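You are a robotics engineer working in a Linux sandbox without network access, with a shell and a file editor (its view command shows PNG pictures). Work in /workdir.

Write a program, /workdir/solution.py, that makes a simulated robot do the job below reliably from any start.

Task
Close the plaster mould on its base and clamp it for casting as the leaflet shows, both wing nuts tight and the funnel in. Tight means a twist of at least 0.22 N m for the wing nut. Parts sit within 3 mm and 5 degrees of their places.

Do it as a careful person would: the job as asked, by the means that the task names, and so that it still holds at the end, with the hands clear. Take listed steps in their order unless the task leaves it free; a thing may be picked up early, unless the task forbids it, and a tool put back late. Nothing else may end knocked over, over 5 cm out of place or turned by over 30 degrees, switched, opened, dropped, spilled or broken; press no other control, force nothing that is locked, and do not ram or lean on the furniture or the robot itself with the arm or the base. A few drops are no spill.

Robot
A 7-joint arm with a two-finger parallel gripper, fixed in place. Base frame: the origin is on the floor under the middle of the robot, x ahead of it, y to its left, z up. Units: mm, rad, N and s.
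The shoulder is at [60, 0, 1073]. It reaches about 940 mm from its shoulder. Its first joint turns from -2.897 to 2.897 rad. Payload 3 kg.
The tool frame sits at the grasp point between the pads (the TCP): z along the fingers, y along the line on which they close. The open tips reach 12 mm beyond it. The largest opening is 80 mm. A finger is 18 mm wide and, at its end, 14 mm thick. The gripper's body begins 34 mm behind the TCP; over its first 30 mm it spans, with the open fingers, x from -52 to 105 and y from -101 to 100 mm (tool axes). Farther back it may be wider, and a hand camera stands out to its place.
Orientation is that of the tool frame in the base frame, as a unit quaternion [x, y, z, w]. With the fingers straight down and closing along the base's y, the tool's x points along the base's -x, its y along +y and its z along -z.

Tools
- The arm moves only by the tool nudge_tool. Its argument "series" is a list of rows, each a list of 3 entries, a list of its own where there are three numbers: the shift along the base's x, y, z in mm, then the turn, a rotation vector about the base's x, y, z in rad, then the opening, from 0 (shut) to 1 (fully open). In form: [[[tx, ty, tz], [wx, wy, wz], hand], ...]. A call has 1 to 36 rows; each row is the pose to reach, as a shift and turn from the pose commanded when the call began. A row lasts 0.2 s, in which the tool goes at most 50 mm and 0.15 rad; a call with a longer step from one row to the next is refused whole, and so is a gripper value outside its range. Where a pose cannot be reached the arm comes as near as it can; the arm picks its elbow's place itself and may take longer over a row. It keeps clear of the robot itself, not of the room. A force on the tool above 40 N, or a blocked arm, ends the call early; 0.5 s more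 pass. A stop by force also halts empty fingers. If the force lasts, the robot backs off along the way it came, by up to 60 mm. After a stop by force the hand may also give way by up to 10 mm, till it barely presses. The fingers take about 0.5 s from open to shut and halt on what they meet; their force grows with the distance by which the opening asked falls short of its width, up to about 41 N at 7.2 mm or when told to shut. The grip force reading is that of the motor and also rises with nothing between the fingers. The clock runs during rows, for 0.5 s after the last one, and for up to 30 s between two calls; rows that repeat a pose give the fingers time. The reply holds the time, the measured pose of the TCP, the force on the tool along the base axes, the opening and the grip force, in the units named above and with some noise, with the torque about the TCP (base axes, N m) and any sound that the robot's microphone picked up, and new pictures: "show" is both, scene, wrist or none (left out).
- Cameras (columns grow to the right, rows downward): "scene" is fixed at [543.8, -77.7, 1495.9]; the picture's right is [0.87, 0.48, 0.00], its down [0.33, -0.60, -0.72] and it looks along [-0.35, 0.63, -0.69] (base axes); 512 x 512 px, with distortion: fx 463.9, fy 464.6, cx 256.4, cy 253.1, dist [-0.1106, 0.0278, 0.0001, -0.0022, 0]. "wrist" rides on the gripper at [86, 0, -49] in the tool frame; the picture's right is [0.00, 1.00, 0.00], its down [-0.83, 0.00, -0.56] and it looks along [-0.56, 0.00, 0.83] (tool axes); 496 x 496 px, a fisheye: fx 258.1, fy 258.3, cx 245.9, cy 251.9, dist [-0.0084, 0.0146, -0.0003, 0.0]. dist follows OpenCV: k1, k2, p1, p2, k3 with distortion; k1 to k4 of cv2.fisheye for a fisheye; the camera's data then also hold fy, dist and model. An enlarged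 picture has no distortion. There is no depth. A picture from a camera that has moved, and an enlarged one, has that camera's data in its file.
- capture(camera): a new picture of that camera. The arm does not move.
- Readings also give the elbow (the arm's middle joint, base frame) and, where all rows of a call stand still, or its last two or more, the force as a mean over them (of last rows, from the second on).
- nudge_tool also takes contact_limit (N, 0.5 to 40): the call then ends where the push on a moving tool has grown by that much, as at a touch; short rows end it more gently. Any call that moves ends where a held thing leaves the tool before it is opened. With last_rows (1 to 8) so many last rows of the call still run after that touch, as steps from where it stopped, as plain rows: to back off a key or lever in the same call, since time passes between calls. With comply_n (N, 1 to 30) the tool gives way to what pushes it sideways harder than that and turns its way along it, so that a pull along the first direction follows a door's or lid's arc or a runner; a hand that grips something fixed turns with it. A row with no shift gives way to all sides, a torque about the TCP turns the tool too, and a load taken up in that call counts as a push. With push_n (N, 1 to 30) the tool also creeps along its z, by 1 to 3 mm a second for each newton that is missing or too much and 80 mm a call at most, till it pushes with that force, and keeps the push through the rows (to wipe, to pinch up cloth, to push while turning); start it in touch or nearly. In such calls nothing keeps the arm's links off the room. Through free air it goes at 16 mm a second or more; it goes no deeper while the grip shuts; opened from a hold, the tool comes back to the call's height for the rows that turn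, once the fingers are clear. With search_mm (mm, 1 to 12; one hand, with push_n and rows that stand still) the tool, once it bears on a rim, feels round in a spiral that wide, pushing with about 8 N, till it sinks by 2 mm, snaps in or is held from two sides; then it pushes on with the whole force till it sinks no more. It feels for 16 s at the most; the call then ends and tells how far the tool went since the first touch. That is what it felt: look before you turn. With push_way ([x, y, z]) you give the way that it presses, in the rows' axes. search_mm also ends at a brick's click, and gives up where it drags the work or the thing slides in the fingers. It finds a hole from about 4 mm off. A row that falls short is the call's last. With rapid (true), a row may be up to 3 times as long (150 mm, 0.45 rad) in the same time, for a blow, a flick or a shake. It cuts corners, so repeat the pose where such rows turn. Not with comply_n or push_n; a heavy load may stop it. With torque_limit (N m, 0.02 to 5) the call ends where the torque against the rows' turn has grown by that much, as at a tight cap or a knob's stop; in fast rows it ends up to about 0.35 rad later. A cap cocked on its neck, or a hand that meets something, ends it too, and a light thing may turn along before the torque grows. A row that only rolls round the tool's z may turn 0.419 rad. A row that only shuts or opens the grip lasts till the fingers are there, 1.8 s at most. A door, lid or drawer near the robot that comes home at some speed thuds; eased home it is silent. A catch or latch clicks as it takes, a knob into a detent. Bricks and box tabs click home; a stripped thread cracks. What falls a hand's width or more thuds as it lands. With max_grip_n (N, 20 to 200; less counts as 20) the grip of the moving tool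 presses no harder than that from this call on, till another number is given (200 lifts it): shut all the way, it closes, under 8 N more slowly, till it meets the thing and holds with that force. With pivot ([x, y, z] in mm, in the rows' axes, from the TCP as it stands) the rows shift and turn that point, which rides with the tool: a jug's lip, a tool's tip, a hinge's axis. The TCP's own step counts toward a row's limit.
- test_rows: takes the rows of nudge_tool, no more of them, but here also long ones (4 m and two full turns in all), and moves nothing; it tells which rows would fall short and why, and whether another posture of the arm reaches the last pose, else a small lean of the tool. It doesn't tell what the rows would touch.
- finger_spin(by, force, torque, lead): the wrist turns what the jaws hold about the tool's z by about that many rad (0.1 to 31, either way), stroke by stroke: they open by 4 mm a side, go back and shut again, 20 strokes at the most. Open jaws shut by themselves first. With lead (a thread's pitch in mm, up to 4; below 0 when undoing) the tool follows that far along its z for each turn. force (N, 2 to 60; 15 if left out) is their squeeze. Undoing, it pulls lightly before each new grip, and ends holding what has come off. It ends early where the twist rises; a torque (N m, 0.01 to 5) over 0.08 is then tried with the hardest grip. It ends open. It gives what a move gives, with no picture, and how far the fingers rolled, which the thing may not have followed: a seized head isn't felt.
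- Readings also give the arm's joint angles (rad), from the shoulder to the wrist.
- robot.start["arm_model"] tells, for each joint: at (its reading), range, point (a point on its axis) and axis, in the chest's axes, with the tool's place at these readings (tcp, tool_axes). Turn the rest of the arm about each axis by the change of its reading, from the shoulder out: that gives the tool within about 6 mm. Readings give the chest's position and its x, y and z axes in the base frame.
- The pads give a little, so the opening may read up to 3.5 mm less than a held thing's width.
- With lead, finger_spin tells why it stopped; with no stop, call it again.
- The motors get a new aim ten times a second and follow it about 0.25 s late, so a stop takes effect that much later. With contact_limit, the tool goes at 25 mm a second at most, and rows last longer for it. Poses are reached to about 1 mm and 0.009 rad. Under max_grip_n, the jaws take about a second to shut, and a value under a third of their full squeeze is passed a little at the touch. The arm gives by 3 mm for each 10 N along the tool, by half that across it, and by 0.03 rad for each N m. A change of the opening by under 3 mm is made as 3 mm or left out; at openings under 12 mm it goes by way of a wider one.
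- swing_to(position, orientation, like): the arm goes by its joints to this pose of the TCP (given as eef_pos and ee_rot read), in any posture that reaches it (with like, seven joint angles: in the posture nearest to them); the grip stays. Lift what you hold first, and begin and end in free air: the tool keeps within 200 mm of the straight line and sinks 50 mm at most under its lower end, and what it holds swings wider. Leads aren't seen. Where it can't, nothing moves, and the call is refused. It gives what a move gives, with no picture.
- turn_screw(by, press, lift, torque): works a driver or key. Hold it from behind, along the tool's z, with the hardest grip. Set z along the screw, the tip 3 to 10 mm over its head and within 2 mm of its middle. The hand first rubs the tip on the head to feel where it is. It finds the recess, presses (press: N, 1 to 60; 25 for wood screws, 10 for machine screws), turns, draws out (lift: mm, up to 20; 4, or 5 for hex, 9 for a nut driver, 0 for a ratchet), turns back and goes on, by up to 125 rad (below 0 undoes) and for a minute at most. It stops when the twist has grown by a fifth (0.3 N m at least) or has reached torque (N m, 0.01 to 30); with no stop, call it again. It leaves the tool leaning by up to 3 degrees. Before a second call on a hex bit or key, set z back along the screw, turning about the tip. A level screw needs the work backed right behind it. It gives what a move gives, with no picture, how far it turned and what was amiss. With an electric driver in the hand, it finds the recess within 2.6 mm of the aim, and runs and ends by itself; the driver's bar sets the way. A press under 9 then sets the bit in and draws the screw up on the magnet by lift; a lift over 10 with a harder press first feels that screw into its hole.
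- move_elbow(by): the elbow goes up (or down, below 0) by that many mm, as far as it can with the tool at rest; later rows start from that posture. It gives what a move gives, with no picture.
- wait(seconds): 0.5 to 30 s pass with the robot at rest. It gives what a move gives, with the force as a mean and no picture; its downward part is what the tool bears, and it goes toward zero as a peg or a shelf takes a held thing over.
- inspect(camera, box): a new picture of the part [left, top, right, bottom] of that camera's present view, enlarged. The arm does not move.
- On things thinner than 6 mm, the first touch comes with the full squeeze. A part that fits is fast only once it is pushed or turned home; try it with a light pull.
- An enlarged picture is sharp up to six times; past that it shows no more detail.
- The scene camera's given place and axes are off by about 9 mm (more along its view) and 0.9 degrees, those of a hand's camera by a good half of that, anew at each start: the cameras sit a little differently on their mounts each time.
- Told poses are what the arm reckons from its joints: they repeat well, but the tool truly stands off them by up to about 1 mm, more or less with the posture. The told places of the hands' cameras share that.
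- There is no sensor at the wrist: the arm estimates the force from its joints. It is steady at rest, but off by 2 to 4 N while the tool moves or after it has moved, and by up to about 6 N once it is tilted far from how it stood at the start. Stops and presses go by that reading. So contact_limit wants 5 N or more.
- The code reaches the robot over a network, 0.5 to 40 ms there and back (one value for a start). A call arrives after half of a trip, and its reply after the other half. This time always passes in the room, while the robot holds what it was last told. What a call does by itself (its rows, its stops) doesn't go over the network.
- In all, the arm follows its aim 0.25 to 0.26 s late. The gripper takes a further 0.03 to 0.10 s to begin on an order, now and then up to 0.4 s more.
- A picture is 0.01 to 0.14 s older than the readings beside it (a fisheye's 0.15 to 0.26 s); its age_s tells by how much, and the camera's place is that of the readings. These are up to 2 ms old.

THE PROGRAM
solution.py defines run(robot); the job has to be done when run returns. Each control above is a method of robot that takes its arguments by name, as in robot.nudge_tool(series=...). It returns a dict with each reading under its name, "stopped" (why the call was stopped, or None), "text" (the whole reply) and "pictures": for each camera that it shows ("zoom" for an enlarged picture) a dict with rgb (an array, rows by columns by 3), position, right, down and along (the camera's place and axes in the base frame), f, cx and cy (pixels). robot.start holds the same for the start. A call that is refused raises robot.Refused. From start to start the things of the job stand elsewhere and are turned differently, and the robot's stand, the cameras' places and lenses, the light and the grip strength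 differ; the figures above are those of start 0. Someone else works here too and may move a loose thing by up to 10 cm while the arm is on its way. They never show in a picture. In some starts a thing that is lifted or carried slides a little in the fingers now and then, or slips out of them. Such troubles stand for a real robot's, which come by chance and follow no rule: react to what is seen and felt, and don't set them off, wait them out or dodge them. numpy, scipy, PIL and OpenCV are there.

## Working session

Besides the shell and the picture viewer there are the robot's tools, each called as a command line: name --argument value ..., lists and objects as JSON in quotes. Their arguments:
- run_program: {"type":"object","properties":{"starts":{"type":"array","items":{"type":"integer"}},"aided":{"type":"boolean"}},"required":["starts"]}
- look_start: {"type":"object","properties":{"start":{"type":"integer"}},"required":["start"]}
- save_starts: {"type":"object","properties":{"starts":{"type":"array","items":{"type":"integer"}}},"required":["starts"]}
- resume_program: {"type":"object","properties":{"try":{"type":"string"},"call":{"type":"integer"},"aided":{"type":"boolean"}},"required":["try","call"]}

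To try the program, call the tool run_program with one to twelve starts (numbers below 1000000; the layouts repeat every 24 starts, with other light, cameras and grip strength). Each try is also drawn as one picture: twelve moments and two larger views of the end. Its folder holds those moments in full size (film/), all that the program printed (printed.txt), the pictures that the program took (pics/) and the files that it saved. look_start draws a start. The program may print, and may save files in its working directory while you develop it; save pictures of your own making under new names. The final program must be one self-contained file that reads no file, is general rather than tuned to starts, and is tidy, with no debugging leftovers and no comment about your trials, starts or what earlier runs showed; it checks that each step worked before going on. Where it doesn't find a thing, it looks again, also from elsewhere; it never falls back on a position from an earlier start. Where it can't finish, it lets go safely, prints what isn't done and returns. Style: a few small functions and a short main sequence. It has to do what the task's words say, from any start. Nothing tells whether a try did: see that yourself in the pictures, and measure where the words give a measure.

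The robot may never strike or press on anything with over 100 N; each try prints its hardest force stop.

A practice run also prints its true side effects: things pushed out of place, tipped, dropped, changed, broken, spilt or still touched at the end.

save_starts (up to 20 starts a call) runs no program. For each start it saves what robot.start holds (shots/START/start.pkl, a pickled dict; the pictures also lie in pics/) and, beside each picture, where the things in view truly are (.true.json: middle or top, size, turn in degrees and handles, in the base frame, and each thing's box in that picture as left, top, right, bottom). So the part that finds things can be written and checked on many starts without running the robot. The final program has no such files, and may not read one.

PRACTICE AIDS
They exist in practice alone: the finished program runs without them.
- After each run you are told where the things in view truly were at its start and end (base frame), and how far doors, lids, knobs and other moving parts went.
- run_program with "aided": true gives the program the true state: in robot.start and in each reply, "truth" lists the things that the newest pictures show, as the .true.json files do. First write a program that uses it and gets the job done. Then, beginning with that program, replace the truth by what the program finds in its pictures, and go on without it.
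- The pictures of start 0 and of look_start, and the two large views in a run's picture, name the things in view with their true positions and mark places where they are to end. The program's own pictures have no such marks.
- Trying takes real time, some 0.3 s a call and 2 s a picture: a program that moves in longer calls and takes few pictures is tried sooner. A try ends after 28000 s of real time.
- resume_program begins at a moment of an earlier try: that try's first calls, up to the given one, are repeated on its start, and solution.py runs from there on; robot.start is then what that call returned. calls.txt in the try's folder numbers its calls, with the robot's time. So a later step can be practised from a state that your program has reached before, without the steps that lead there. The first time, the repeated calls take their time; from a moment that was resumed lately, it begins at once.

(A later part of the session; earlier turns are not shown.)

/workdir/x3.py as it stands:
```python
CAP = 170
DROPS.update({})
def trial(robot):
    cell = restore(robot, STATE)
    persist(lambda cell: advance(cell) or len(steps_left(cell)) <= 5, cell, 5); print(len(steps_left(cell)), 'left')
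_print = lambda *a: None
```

```bash
cd /workdir && ls && wc -l src/*.py && cat build.sh rs.sh ev.sh && cat devlog.py
```

```text
C1.npy
a.txt
b.txt
base_dev.py
build.sh
calls.py
devlog.py
dims.py
dv.py
e1.py
ev.sh
mc.py
mc3.txt
mc7.txt
mc9.txt
mkres.py
mont.py
off.py
pics
replay.py
res.py
rp.py
rs.sh
runs
seg.sh
shots
shots.sh
solution.py
src
src_v1
start0
summ.py
t1.py
t10.py
t11.py
t12.py
t2.py
t3.py
t4.py
t5.py
t6.py
t7.py
t8.py
t9.py
v
x1.py
x2.py
x3.py
  198 src/a_geom.py
  177 src/b_parts.py
  103 src/c_search.py
  134 src/c_view.py
   82 src/d_arm.py
  299 src/e_cell.py
  388 src/f_steps.py
   36 src/z_main.py
 1417 total
#!/bin/bash
# build.sh [dev [extra.py]]
cd /workdir
cat src/a_geom.py src/b_parts.py src/c_view.py src/c_search.py src/d_*.py src/e_*.py $(ls src/[f-y]_*.py 2>/dev/null) src/z_main.py > solution.py
if [ "$1" = dev ]; then cat devlog.py $2 >> solution.py; fi
python3 -c "exec(open('solution.py').read())" && wc -l solution.py
#!/bin/bash
# rs.sh RUN CALL steps-left-to-stop cap [drops dict]
cd /workdir
cat > x3.py <<X
CAP = $4
DROPS.update(${5:-{\}})
def trial(robot):
    cell = restore(robot, STATE)
    persist(lambda cell: advance(cell) or len(steps_left(cell)) <= $3, cell, 5); print(len(steps_left(cell)), 'left')
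_print = lambda *a: None
X
python3 mkres.py $1 $2 x3.py && ./build.sh dev res.py
#!/bin/bash
# ev.sh RUN [n lines] [from line]
grep -E "PICK|PUT|PRINT|ANYHOW|FAILED|DROP|Error|stopped: [^s]|force|cpu" runs/$1/dbg.txt | grep -v "torque" | sed -E 's/ +/ /g; s/spare.*//; s/cost //; s/mould //; s/Trouble: //' | tail -n +${3:-1} | head -${2:-30} | cut -c1-140


# ---- development only
import time as _time
class Logged:
    def __init__(s, robot):
        s._r = robot; s.start = robot.start; s.Refused = robot.Refused; s.log = [('start', {}, robot.start)]; s.states = {}
    def __getattr__(s, name):
        f = getattr(s._r, name)
        def g(**k):
            s.states[len(s.log) - 1 + _R[1]] = _state()
            if len(s.log) > globals().get('CAP', 1000): raise SystemExit('cap')
            r = f(**k); s.log.append((name, k, r))
            if r.get('stopped') and 'as was asked' not in r['stopped']: dbg('   stopped:', str(r['stopped'])[:70], 'F', r.get('ft_force'), 'Mz', r['moment'][2], r['eef_pos'])
            return r
        return g
    def save(s):
        import pickle
        out = []
        for n, k, r in s.log:
            r = dict(r)
            r['pictures'] = {c: {**p, 'rgb': None} for c, p in (r.get('pictures') or {}).items()}
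            out.append((n, k, r))
        pickle.dump(out, open('log.pkl', 'wb'))
        s.states[len(s.log) - 1 + _R[1]] = _state(); pickle.dump(s.states, open('states.pkl', 'wb'))
_C = [None]
_init = Cell.__init__
def _ini(s, robot): _init(s, robot); _C[0] = s
Cell.__init__ = _ini
def _state():
    c = _C[0]
    if c is None: return None
    return dict(things=[(t.kind.name, 'arm' if t.carrier is c.arm else 'base' if t.carrier else None, t.place.tolist(), {'step': t.step and t.step.name}) for t in c.things], last_seen=None if c.last_seen is None else c.last_seen.tolist(),
                mount=c.mount.tolist(), told_mount=c.told_mount.tolist(), white=None if c.white is None else c.white.tolist(), aim=c.arm.aim.tolist(), opening=float(c.arm.opening),
                lens={k: np.asarray(v).tolist() for k, v in c.lens.items() if k != 'rgb'}, shoulder=c.arm.shoulder.tolist())
def restore(robot, S):
    c = Cell.__new__(Cell); a = Arm.__new__(Arm); a.robot = c.robot = robot; c.arm = a
    a.note(robot.wait(seconds=0.5)); a.aim, a.opening, a.shoulder = np.array(S['aim']), S['opening'], np.array(S['shoulder'])
    c.lens, c.mount, c.told_mount, c.white = S['lens'], np.array(S['mount']), np.array(S['told_mount']), np.array(S['white'])
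    kinds = {k.name: k for k in globals().values() if isinstance(k, Kind)}
    c.things = [Thing(kinds[n], np.array(p)) for n, _, p, _ in S['things']]; c.base = c.things[0]
    for t, (_, car, _, more) in zip(c.things, S['things']): t.carrier = {'arm': a, 'base': c.base, None: None}[car]; t.step = next((x for x in STEPS if x.name == more['step']), None)
    c.last_seen = np.array(S.get('last_seen') or a.pose[:3, 3])
    _C[0] = c
    return c
_R = [None]; _lines = []; _shots = []
np.set_printoptions(precision=1, suppress=True, linewidth=160)
def dbg(*a):
    _lines.append(f'[{len(_R[0].log) - 1 + _R[1]}] ' + ' '.join(str(x) for x in a))
def rel(cell, T):
    D = inv(cell.base.pose) @ T if cell.base else T
    return f'{D[:3, 3]} yaw {heading(D) / DEG:.1f} tilt {tilt(D) / DEG:.1f}'
def _draw(view, items):
    im = view.data['rgb'].copy()
    for shape, T in items:
        Tc = inv(view.camera) @ T
        for u, v in view.pixels(apply(Tc, view.visible_edges(shape, Tc)[:, :3])):
            cv2.circle(im, (int(round(u * 16)), int(round(v * 16))), 13, (255, 0, 255), -1, cv2.LINE_AA, 4)
    return im
def shot(view, shape, T, label):
    im = _draw(view, [(shape, T)]); n = len(_R[0].log) - 1 + _R[1]
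    cv2.putText(im, f'{n} {label}', (4, 18), 0, .6, (255, 0, 0), 2)
    cv2.imwrite(f'dbg_{n:03d}_{len(_shots):03d}.jpg', im[..., ::-1]); _shots.append(n)
_refine, _fits = refine, []
def refine(*a, **k):
    r = _refine(*a, **k); _fits.append(r); return r
_bf, _measure, _quiet = Cell.best_fit, Cell.measure, [False]
def best_fit(s, views, kind, *a, **k):
    r = _bf(s, views, kind, *a, **k)
    if not _quiet[0]:
        dbg('fit', kind.name, len(views), f'{r[1]:.2f}', rel(s, r[0]) if r[0] is not None else '', 'LOW' if r[1] < CERTAIN else '')
        if r[0] is not None and len(views) < 3: shot(views[-1], kind.shape, r[0], f'{kind.name} {r[1]:.2f}')
    return r
_fa = fit_anyhow
def fit_anyhow(cell, views, kind, point, reach):
    _quiet[0] = True; _fits.clear(); t = _time.process_time(); R = _fa(cell, views, kind, point, reach); _quiet[0] = False; r = (R + [(None, 0)])[0]; reach = reach[0]
    rival = [f[1] for f in sorted(_fits, key=lambda f: -f[1]) if r[0] is not None and (norm(apply(f[0], kind.shape.middle) - apply(r[0], kind.shape.middle)) > 6 or f[0][:3, 2] @ r[0][:3, 2] < .95)]
    dbg('ANYHOW', kind.name, len(views), f'reach {reach:.0f} score {r[1]:.2f}', f'next {rival[0]:.2f}' if rival else '', rel(cell, r[0]) if r[0] is not None else '', f'{_time.process_time() - t:.0f}s', _truth(cell, kind, r[0]))
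    if r[0] is not None: shot(views[-1], kind.shape, r[0], f'any {kind.name} {r[1]:.2f}')
    return R
def _truth(cell, kind, T):
    for n, k, r in _R[0].log[::-1][:6]:
        c = [t for t in r.get('truth') or [] if kind.name.split()[-1] in t['name'] and 'rest' not in t['name']]
        if c and T is not None:
            m = apply(T, kind.shape.middle); t = min(c, key=lambda t: norm(t['centre'] - m)); return f"| true off {m - t['centre']} tilt {t['tilt']}"
    return ''
def measure(s, views, thing, *a, **k):
    _fits.clear(); before = thing.pose; r = _measure(s, views, thing, *a, **k); T, sc = _fits[-1]
    D = inv(before) @ T
    dbg('measure', thing.kind.name, 'held' if thing.carrier is s.arm else '', f'{sc:.2f}', 'by', D[:3, 3], turn_of(D) / DEG, rel(s, T) if thing is not s.base and thing.carrier is not s.arm else '', '' if r else 'FAILED')
    if thing is not s.base or sc < .6: shot(views[-1], thing.kind.shape, T, f'{thing.kind.name} {sc:.2f}')
    return r
Cell.best_fit, Cell.measure = best_fit, measure
_mg, _fit, _sup = measure_grasp, fit, []
def fit(*a, **k):
    r = _fit(*a, **k); _sup.append(r[1]); return r
def measure_grasp(cell, views, thing):
    P = thing.place; _sup.clear(); r = _mg(cell, views, thing); D = thing.place @ inv(P)
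    dbg('grasp', thing.kind.name, D[:3, 3], turn_of(D) / DEG, f'{max(_sup):.2f} w', cell.arm.width, '' if r else 'FAILED'); shot(views[-1], thing.kind.shape, thing.pose, 'grasp'); return r
_pu, _lo, _pd = pick_up, lower, put_down
def pick_up(cell, thing, g):
    A = thing.pose @ g.start
    dbg('PICK', thing.kind.name, f'cost {g.cost:.1f} lean {apart(g.start, g.tool)[1]:.0f} w {g.width}', rel(cell, A @ DOWN), 'room %.0f' % cell.room(A, g.opening, [thing]), 'spare %.0f twist %.0f' % (cell.arm.posture(A)[0], cell.arm.twist(A) / DEG))
    return _pu(cell, thing, g)
def put_down(cell, thing, goal):
    A = goal @ inv(thing.place); dbg('PUT', thing.kind.name, rel(cell, goal), 'tool', rel(cell, A @ DOWN), 'room %.0f' % cell.room(A, cell.arm.width + 14, [thing])); return _pd(cell, thing, goal)
def lower(arm, tool, press):
    r = _lo(arm, tool, press); dbg('lower', r, arm.pose[:3, 3] - tool[:3, 3], _R[0].log[-1][2]['ft_force']); return r
# drops set off on purpose, to test the recovery: DROPS = {kind name: count}
DROPS, _follow, _rng = {}, Arm.follow, np.random.default_rng()
def follow(s, poses, **limits):
    held = _C[0].held() if _C[0] else []
    if held and not s.opening and len(poses) > 6 and not limits and DROPS.get(held[0].kind.name, 0) > 0 and _rng.random() < globals().get('CHANCE', 1):
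        DROPS[held[0].kind.name] -= 1; k = int(_rng.integers(1, min(len(poses) - 2, 33))); rows = poses[:k + 2]
        series = [[(T[:3, 3] - s.aim[:3, 3]).tolist(), turn_of(T @ inv(s.aim)).tolist(), 0.0 if i < k else min(1.0, (s.width + 16) / 80)] for i, T in enumerate(rows)]
        s.note(s.robot.nudge_tool(series=series)); s.aim = s.pose if s.stop else rows[-1]; _follow(s, [s.aim] * 3)
        dbg('DROP', held[0].kind.name, f'row {k} of {len(poses)}', rel(_C[0], held[0].pose), 'w', s.width); raise Trouble('the part slipped out of the fingers')
    r = _follow(s, poses, **limits)
    if 'short' in s.stop: dbg('   stopped: fell short', [l for l in _R[0].log[-1][2]['text'].split('\n') if 'reach' in l])
    return r
Arm.follow = follow
_print = print
def print(*a): _print(*a); dbg('PRINT', *a)
_run = run
def run(robot):
    import traceback, pickle
    robot = Logged(robot); _R[:] = [robot, globals().get('FROM', 0)]; t0 = _time.process_time()
    try: globals().get('trial', _run)(robot)
    except BaseException: _print(traceback.format_exc()[-90:]); dbg(traceback.format_exc())
    robot.save(); dbg(f'cpu {_time.process_time() - t0:.0f}')
    open('dbg.txt', 'w').write('\n'.join(_lines) + '\n')
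```

```bash
cd /workdir && cat src/a_geom.py src/b_parts.py
```

```text
"""Closes the plaster mould on its base and clamps it, in the order of the leaflet.

Every part has a small solid model. Its edges are matched with those in the pictures, on the
table, in the fingers and on the mould, and each step is checked before the next one begins.
Units are mm, rad and N; a pose is a 4 x 4 matrix.
"""
from collections import namedtuple
from contextlib import contextmanager
from dataclasses import dataclass
from functools import lru_cache
from itertools import cycle, islice, product

import cv2
import numpy as np
from numpy.linalg import inv, norm
from scipy import fft
from scipy.spatial.transform import Rotation

DEG = np.pi / 180


class Trouble(Exception):
    """A step did not work."""


# ---------------------------------------------------------------- poses

def pose(x=0.0, y=0.0, z=0.0, rx=0.0, ry=0.0, rz=0.0):
    T = np.eye(4)
    T[:3, :3] = Rotation.from_rotvec([rx, ry, rz]).as_matrix()
    T[:3, 3] = x, y, z
    return T


def apply(T, points):
    return np.asarray(points, float) @ T[:3, :3].T + T[:3, 3]


def turn_of(T):
    return Rotation.from_matrix(T[:3, :3]).as_rotvec()


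def heading(T):
    return np.arctan2(T[1, 0], T[0, 0])


def wrapped(angle, period=2 * np.pi):
    return (angle + period / 2) % period - period / 2


def nudged(T, shift=(0, 0, 0), turn=(0, 0, 0)):
    """The pose shifted, and turned about its own origin, in the room's axes."""
    return pose(*T[:3, 3] + shift, *turn) @ pose(*-T[:3, 3]) @ T


def tilt(T, up=1):
    """The angle between the pose's z axis and straight up (or down, for -1)."""
    return np.arccos(np.clip(up * T[2, 2], -1, 1))


def righted(T, left=0.0, up=1):
    """The pose turned the shortest way till only so much of its tilt is left."""
    return nudged(T, turn=unit(np.cross(T[:3, 2], [0, 0, up])) * max(0, tilt(T, up) - left))


def apart(A, B):
    """The distance (mm) and the angle (degrees) between two poses."""
    return norm(A[:3, 3] - B[:3, 3]), norm(turn_of(A @ inv(B))) / DEG


def unit(v):
    return v / np.maximum(norm(v, axis=-1, keepdims=True), 1e-9)


# ---------------------------------------------------------------- solid models

def line(a, b):
    """Points along a straight edge, each with its direction."""
    a, b = np.array(a, float), np.array(b, float)
    n = max(2, int(norm(b - a) / (2 + norm(b - a) / 60)))
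    points = a + (np.arange(n)[:, None] + 0.5) / n * (b - a)
    return np.hstack([points, np.tile(unit(b - a), (n, 1))])


class Prism:
    """A convex outline of (u, z) corners, drawn out along a level axis: y if u is x, or x if u is y."""

    def __init__(self, corners, span, along=1):
        self.corners, self.span, self.along = np.array(corners, float), span, along
        inward = unit(np.roll(self.corners, -1, 0) - self.corners)[:, ::-1] * [-1, 1]
        self.inward = inward * np.sign(inward[0] @ (self.corners.mean(0) - self.corners[0]))
        self.offset = (self.inward * self.corners).sum(1)

    def depth(self, P):
        depth = np.minimum(P[..., self.along] - self.span[0], self.span[1] - P[..., self.along])
        for (a, b), offset in zip(self.inward, self.offset):
            depth = np.minimum(depth, a * P[..., 1 - self.along] + b * P[..., 2] - offset)
        return depth

    def creases(self):
        near, far = (np.insert(self.corners, self.along, end, axis=1) for end in self.span)
        return np.vstack([line(a, b) for a, b in (*zip(near, far), *zip(near, np.roll(near, 1, 0)),
                                                  *zip(far, np.roll(far, 1, 0)))])

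    def outline(self, eye):
        return []


def box(x, y, z):
    return Prism([(x[0], z[0]), (x[1], z[0]), (x[1], z[1]), (x[0], z[1])], sorted(y))


class Round:
    """A body of revolution about an upright axis; its profile is a list of (z, radius)."""

    def __init__(self, *profile, x=0.0):
        self.z, self.r = np.array(profile, float).T
        self.x = x

    def depth(self, P):
        side = np.interp(P[..., 2], self.z, self.r) - np.hypot(P[..., 0] - self.x, P[..., 1])
        return np.minimum(side, np.minimum(P[..., 2] - self.z[0], self.z[-1] - P[..., 2]))

    def creases(self):
        a = [np.linspace(0, 2 * np.pi, int(16 + 2 * r), endpoint=False) + 0.04 for r in self.r]
        return np.vstack([np.c_[self.x + r * np.cos(t), r * np.sin(t), z + 0 * t, -np.sin(t), np.cos(t), 0 * t]
                          for z, r, t in zip(self.z, self.r, a)])

    def outline(self, eye):
        lines, away = [], np.hypot(eye[0] - self.x, eye[1])
        for z0, r0, z1, r1 in zip(self.z, self.r, self.z[1:], self.r[1:]):
            cos = (r0 + (eye[2] - z0) * (r1 - r0) / max(z1 - z0, 1e-6)) / max(away, 1e-6)
            if z1 - z0 > 3 and abs(cos) < 0.95:
                for t in np.arctan2(eye[1], eye[0] - self.x) + np.array([1, -1]) * np.arccos(cos):
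                    lines.append(line(*[[self.x + r * np.cos(t), r * np.sin(t), z] for z, r in ((z0, r0), (z1, r1))]))
        return lines


class Shape:
    """Solids less holes, with the edges that a picture can show."""

    def __init__(self, solids, holes=(), drawn=()):
        self.solids, self.holes = solids, holes
        edges = np.vstack([s.creases() for s in (*solids, *holes)])
        u = unit(np.cross(edges[:, 3:], [0.48, 0.6, 0.64]))
        v = np.cross(edges[:, 3:], u)
        share = np.mean([self.depth(edges[:, :3] + 0.4 * (np.cos(t) * u + np.sin(t) * v)) > 0
                         for t in np.arange(36) * 10 * DEG], axis=0)
        self.creases = np.vstack([edges[(abs(share - 0.5) > 0.07) & (abs(share - 0.5) < 0.42)], *drawn])
        self.skin = np.vstack([edges] + [e for s in solids for eye in np.eye(3)[:2] * 1e4 for e in s.outline(eye)])[:, :3]
        self.skin = self.skin[self.depth(self.skin) > -0.1]
        self.low, self.high = self.skin.min(0), self.skin.max(0)
        self.middle, self.radius = (self.low + self.high) / 2, norm(self.high - self.low) / 2
        cloud = np.random.default_rng(0).uniform(self.low, self.high, (1500, 3))
        self.core = cloud[self.depth(cloud) > 1][:150]

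    def depth(self, P):
        """How far inside the points lie; below 0 outside."""
        inside = np.max([s.depth(P) for s in self.solids], axis=0)
        return np.min([inside] + [-h.depth(P) for h in self.holes], axis=0)

    def depth_of_box(self, P):
        return np.minimum(P - self.low, self.high - P).min(-1)

    def edges(self, eye):
        return np.vstack([self.creases] + [e for s in self.solids for e in s.outline(eye)])

    def hides(self, eye, points, slack=0.0):
        """Which of the points it hides from the eye."""
        ray = eye - points
        ray = np.where(abs(ray) < 1e-6, 1e-6, ray)
        ends = np.sort([(self.low - slack - 0.5 - points) / ray, (self.high + slack + 0.5 - points) / ray], axis=0)
        first, last = np.maximum(ends[0].max(1), 0), np.minimum(ends[1].min(1), 1)
        hidden = first < last
        t = first[hidden, None] + (last - first)[hidden, None] * np.linspace(0.02, 1, 40) ** 1.5
        hidden[hidden] = (self.depth(points[hidden, None] + t[..., None] * ray[hidden, None]) > 0.2 - slack).any(1)
        return hidden


def gap(a, where_a, b, where_b):
    """About how far apart two shapes are, 30 at the most; below 0 where they overlap."""
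    least = 30.0
    for one, other, T in ((a, b, inv(where_b) @ where_a), (b, a, inv(where_a) @ where_b)):
        if other.depth_of_box(apply(T, one.middle)) < -one.radius - least:
            break
        P = apply(T, one.skin)
        P = P[other.depth_of_box(P) > -least]
        least = min(least, -other.depth(P).max(initial=-least))
    return least


def lowest(shape, T):
    return apply(T, shape.skin)[:, 2].min()


def stood(shape, T):
    """The pose, shifted so that the shape's middle is over the origin and its lowest point on z = 0."""
    return pose(*-apply(T, shape.middle)[:2], -lowest(shape, T)) @ T


# ---------------------------------------------------------------- the parts, each standing on z = 0

def bore(radius, height, x=0.0):
    return Round((-1, radius), (0, radius), (height, radius), (height + 1, radius), x=x)


TABLE, SLAB, STUD_X, SHOULDER_Z, STUD_TOP = 750, 18, 78, 125, 152
STUD = (-3, 7), (0, 7), (SHOULDER_Z, 7), (SHOULDER_Z + 0.01, 3.9), (STUD_TOP - 1, 3.9), (STUD_TOP, 2.9)
CAVITY = (19.51, 21), (34, 26.4), (48, 27.7), (64, 24.5), (80, 15), (90, 11.5), (100, 13)
PARTING = (0, 24.6), (19.5, 24.6), *CAVITY, (100.01, 28.75), (105, 29.75)
WING = (8, 2.4), (18.6, 9), (20, 20), (17.6, 23), (12.9, 23), (8, 12)

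BASE = Shape([box((-100, 100), (-85, 85), (-SLAB, -1.8)), Round((-3, 6), (0, 6), (5.5, 6), (7, 4.5)),
              Round(*STUD, x=-STUD_X), Round(*STUD, x=STUD_X)])
PLUG = Shape([Round((0, 24), (18, 24), (18.01, 15), (21, 13))])
HALF = Shape([box((-52, 52), (0, 42), (0, 105))], [Round((-1, 24.6), *PARTING, (106, 29.75))],
             [line((s * r0, 0, z0), (s * r1, 0, z1)) for (z0, r0), (z1, r1) in zip(PARTING, PARTING[1:]) for s in (1, -1)])
YOKE = Shape([box((-8, 8), (-51.5, 51.5), (0, 47))],
             [box((-20, 20), (-42.5, 42.5), (-12, 33)), Prism([(-46, -1), (46, -1), (42.5, 9), (-42.5, 9)], (-20, 20), 0)],
             [line((x, a * s, za), (x, b * s, zb)) for x in (-8, 8) for s in (1, -1)
              for a, za, b, zb in ((0, 33, 42.5, 33), (42.5, 33, 42.5, 9))])
COLLAR = Shape([Round((0, 26.5), (1.5, 28), (24.5, 28), (26, 26.5))], [bore(12.4, 26)])
BAR = Shape([box((-95, 95), (-19, 19), (0, 16))], [bore(4.75, 16, -STUD_X), bore(10, 16), bore(4.75, 16, STUD_X)])
NUT = Shape([Round((0, 9), (11, 9), (12, 8))] + [Prism(np.multiply(WING, (s, 1)), (-2, 2)) for s in (1, -1)],
            [bore(4.25, 12)])
FUNNEL = Shape([Round((-24, 8), (-0.01, 9.4), (0, 14), (2.8, 14), (2.81, 9.25), (28, 28), (40, 28))],
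               [Round((4, 6.3), (28, 25.3), (40, 25.3), (41, 25.3))])
REST = Shape([box((-80, 80), (-22, 22), (0, 30))])
LEAFLET = Shape([Prism([(-97, 0), (96, 0), (53, 265)], (-210, 210), 0)], [],
                [line((x0, 150 * up0 - 97, 265 * up0), (x1, 150 * up1 - 97, 265 * up1)) for x0, up0, x1, up1 in (
                    (-201, 0.325, 201, 0.325), (-201, 0.615, 201, 0.615), (84, 0.05, 165, 0.05), (84, 0.275, 165, 0.275),
                    (84, 0.05, 84, 0.275), (165, 0.05, 165, 0.275))])


@lru_cache
def fingers(opening):
    """Both fingers in the tool's axes."""
    return Shape([Prism([(s * (opening / 2 + y), z) for y, z in outline], (-half, half), 0) for s in (1, -1)
                  for half, outline in ((9, ((0, 12), (14, 12), (14, -6), (0, -6))),
                                        (10.5, ((1, -6), (15, -6), (27, -24), (27, -34), (10, -34))))])


# The dark faces of the fingers, 40 mm apart, as the hand camera sees them.
PADS = Shape([box((-9.6, 8.4), (s * 20.1, s * 29.5), (-4.85, 10.55)) for s in (1, -1)])
PALM = Shape([box((-22, 22), (-102, 102), (-50, -34)), box((-30, 30), (-104, 104), (-105, -50)),
              box((-43, 43), (-90, 90), (-150, -100)), Round((-280, 49), (-150, 49)),
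              box((-52, -28), (-18, 18), (-86, -44))])
CAMERA = Shape([Prism([(72, -50), (93, -44), (106, -62), (106, -76), (72, -76)], (-14, 14)),
                box((25, 85), (-6, 6), (-96, -60))])
DOWN = pose(rx=np.pi)


def tool_at(point, towards, pitch=0.0):
    """Fingers down at a point, the camera's side turned to a heading; a pitch below 0 lowers the camera."""
    return pose(*point, rz=towards) @ DOWN @ pose(ry=pitch)


# The tool's pose on the part before the jaws shut, and after: a part that is taken askew turns into line with them.
Grip = namedtuple("Grip", "start tool width opening cost")


def grips(width, play, points, headings, pitches=(0, 12, -12, 24, -24, 36, -36), cost=0.0):
    """Ways to hold an upright part; a pitched hand is raised so that its fingertips come no lower."""
    found = []
    for (i, point), towards, pitch in product(enumerate(points), headings, np.multiply(pitches, DEG)):
        tool = pose(z=9 * abs(np.sin(pitch)) + 12 * np.cos(pitch) - 12) @ tool_at(point, towards * DEG, pitch)
        found.append(Grip(tool, tool, width, width + 2 * play, cost + abs(pitch) / (8 * DEG) + i / 2))
    return found


def leaning(plain, leans, play):
    """The grips with the hand leant sideways, to reach farther."""
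    return [Grip(grip.tool @ pose(rx=side * lean * DEG), grip.tool, grip.width, min(78, grip.width + 2 * play), grip.cost + lean / 3)
            for grip in plain for lean in leans for side in (1, -1)]


def pinch(kind, where, waist, side, pitch, lean, skew=0.0, aside=0.0):
    """A grip across a waist of a part that lies anyhow; None if the waist is steep or the hand does not fit round it.

    The hand leans by a share of the waist's slope; it may also start askew and off centre.
    """
    point, axis, width = waist
    across, opening = where[:3, :3] @ axis, min(78, round(width + 14 + 28 * abs(skew) + 2 * abs(aside)))
    slope, level = np.arcsin(np.clip(across[2], -1, 1)), unit(across * [1, 1, 0])
    if abs(slope) > 0.5:
        return None
    tool = tool_at(apply(where, point), np.arctan2(level[1], level[0]) + side * np.pi / 2, pitch * DEG)
    tool = nudged(tool, turn=lean * slope * np.cross(level, Z))
    lift = max(0, lowest(kind.shape, where) + 1.2 - lowest(fingers(opening), tool))
    start = inv(where) @ nudged(tool, aside * level + lift * Z, skew * Z)
    hand = [(PALM, start), (CAMERA, start)] + [(fingers(opening), start @ pose(z=-back)) for back in (0, 12)]
    if lift > 9 or any(gap(*part, kind.shape, np.eye(4)) < 1 for part in hand):
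        return None
    cost = abs(pitch) / 25 + lift / 6 + 4 * abs(slope) * (2 - lean) + 6 * abs(skew) + abs(aside) / 8
    return Grip(start, inv(where) @ pose(z=lift) @ tool, width, opening, cost)


@lru_cache
def pinches(kind, up):
    """The plain ways to hold a fallen part, given which way is up in its own axes."""
    where = pose(0, 0, 0, *Rotation.align_vectors([Z], [up])[0].as_rotvec())
    found = (pinch(kind, where, waist, side, pitch, lean) for waist in kind.waists for side in (1, -1)
             for pitch in range(-35, 56, 10) for lean in ((0, 1) if abs(np.dot(up, waist[1])) > 0.08 else (1,)))
    return [grip for grip in found if grip]


def odd_pinches(kind, where):
    """Many more ways to hold a part, for one that lies in a tight corner."""
    draws = np.random.default_rng(0).uniform([-40, 0, -0.8, -22], [62, 1, 0.8, 22], (5000, 4))
    found = (pinch(kind, where, *choice, *draw) for choice, draw in zip(cycle(product(kind.waists, (1, -1))), draws))
    return [grip for grip in found if grip]


def diameters(z, width):
    return [((0, 0, z), (np.cos(a * DEG), np.sin(a * DEG), 0), width) for a in range(0, 180, 15)]


# Colours are ranges of hue (degrees), saturation and brightness (the table's is 1).
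WHITE, SLATE = ((-180, 180), (0, 0.22), (0.3, 9)), ((-180, 180), (0, 0.35), (0, 0.68))
RED, BLUE = ((-20, 15), (0.3, 1), (0.1, 9)), ((-175, -115), (0.25, 1), (0.05, 9))
WOOD, BRASS = ((10, 50), (0.24, 0.75), (0.1, 9)), ((18, 65), (0.5, 1), (0.1, 9))
ROUND, X, Y, Z = range(0, 360, 15), *np.eye(3)


@dataclass(eq=False)
class Kind:
    name: str
    shape: Shape
    colour: tuple
    turns: list             # the headings that are searched
    grips: list = ()        # those that can set the part in its place
    rough_grips: list = ()  # those that can only fetch it
    waists: list = ()       # (point, axis, width) to pinch it by when it has fallen over
    rocks: float = 0        # the tilt from which it still settles upright
    falls: list = ()        # the turns about x and y to search when a white part has fallen


base = Kind("base", BASE, SLATE, range(0, 180, 3))
leaflet = Kind("leaflet", LEAFLET, WHITE, np.arange(-30, 31, 1.5))
rest = Kind("rest", REST, WOOD, range(0, 180, 3))
plug = Kind("plug", PLUG, WHITE, [0], grips(48, 5, [(0, 0, 14.5)], ROUND),
            leaning(grips(48, 5, [(0, 0, 18.5)], ROUND, (0, 24), 4), (9,), 8), diameters(13, 48) + [((0, 0, 10), Z, 21)], 30,
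            [(turn, 0) for turn in (20, 40, 65, 90, 150, 180)])
SIDES = grips(42, 10, [(23, 21, 87), (-23, 21, 87)], (0, 180), cost=6)
half = Kind("mould half", HALF, WHITE, range(0, 360, 5), grips(34, 9, [(0, 25, 99)], (0, 180), (0,)),
            SIDES + leaning(SIDES, (9, 18, 26), 18), [((x, 21, 80), Y, 42) for x in (30, -30)] + [((x, 2, 54), X, 26) for x in (39, -39)],
            12, [(turn, 0) for turn in (18, -18, 75, -75, 90, -90, -105)] + [(0, turn) for turn in (15, -15, 90, -90)])
yoke = Kind("yoke", YOKE, RED, range(0, 180, 5), grips(16, 6, [(0, 33, 47), (0, -33, 47)], (90, 270)),
            leaning(grips(16, 6, [(0, 0, 42)], (90, 270), cost=3), (0, 10), 9),
            [((0, y, z), Y, 9) for y in (47, -47) for z in (17, 21)]
            + [((0, y, 40), axis, width) for axis, width in ((X, 16), (Z, 14)) for y in (0, 28, -28)], 9)
collar = Kind("collar", COLLAR, WHITE, [0], grips(56, 5, [(0, 0, 19.5)], ROUND),
              leaning(grips(56, 5, [(0, 0, 22)], ROUND, (0, 24), 4), (9,), 8), diameters(16, 56) + [((0, 0, 13), Z, 26)], 30,
              [(turn, 0) for turn in (20, 40, 65, 90)])
ALONG = 0, 24, -24, 45, -45, 62, -62, 78, -78
bar = Kind("bar", BAR, WOOD, np.arange(0, 180, 2.5), grips(38, 4, [(x, 0, 14.5) for x in ALONG], (0, 180)), [],
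           [((x, 0, 10), Y, 38) for x in ALONG[::2] + (45, 78)] + [((0, y, 8), Z, 16) for y in (12, -12)], 60)
nut = Kind("wing nut", NUT, BRASS, range(0, 180, 10), grips(40, 5, [(0, 0, 21)], (90, 270), (0,)),
           grips(40, 5, [(0, 0, 21)], (90, 270)) + grips(18, 4, [(0, 0, 14)], (0, 180, 25, -25, 155, 205)),
           [((0, 0, 16), X, 40), ((0, 0, 12), Y, 18), ((0, 0, 9), Z, 18)], 24)
funnel = Kind("funnel", FUNNEL, BLUE, [0], grips(56, 5, [(0, 0, 38)], ROUND), [], diameters(34, 56) + diameters(-13, 17.5))

# A step's place is in the base's axes: x along the studs, y towards the leaflet. The part is checked from its hover.
Step = namedtuple("Step", "name kind place hover")
BAR_TOP, NUT_START, THREAD = 142, 149.4, 1.25
STEPS = [Step("foot plug", plug, pose(), pose(z=22)),
         Step("rear half", half, pose(), pose(0, 12, 28)),
         Step("front half", half, pose(rz=np.pi), pose(0, -20, 28)),
         Step("first yoke", yoke, pose(41, 0, 72.5), pose(z=48)),
         Step("second yoke", yoke, pose(-41, 0, 72.5), pose(z=48)),
         Step("collar", collar, pose(z=100), pose(z=28)),
         Step("clamp bar", bar, pose(z=126), pose(0, -45, 37)),
         Step("first wing nut", nut, pose(-STUD_X, 0, NUT_START), pose(z=15)),
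         Step("second wing nut", nut, pose(STUD_X, 0, NUT_START), pose(z=15)),
         Step("funnel", funnel, pose(z=BAR_TOP), pose(z=36))]
```

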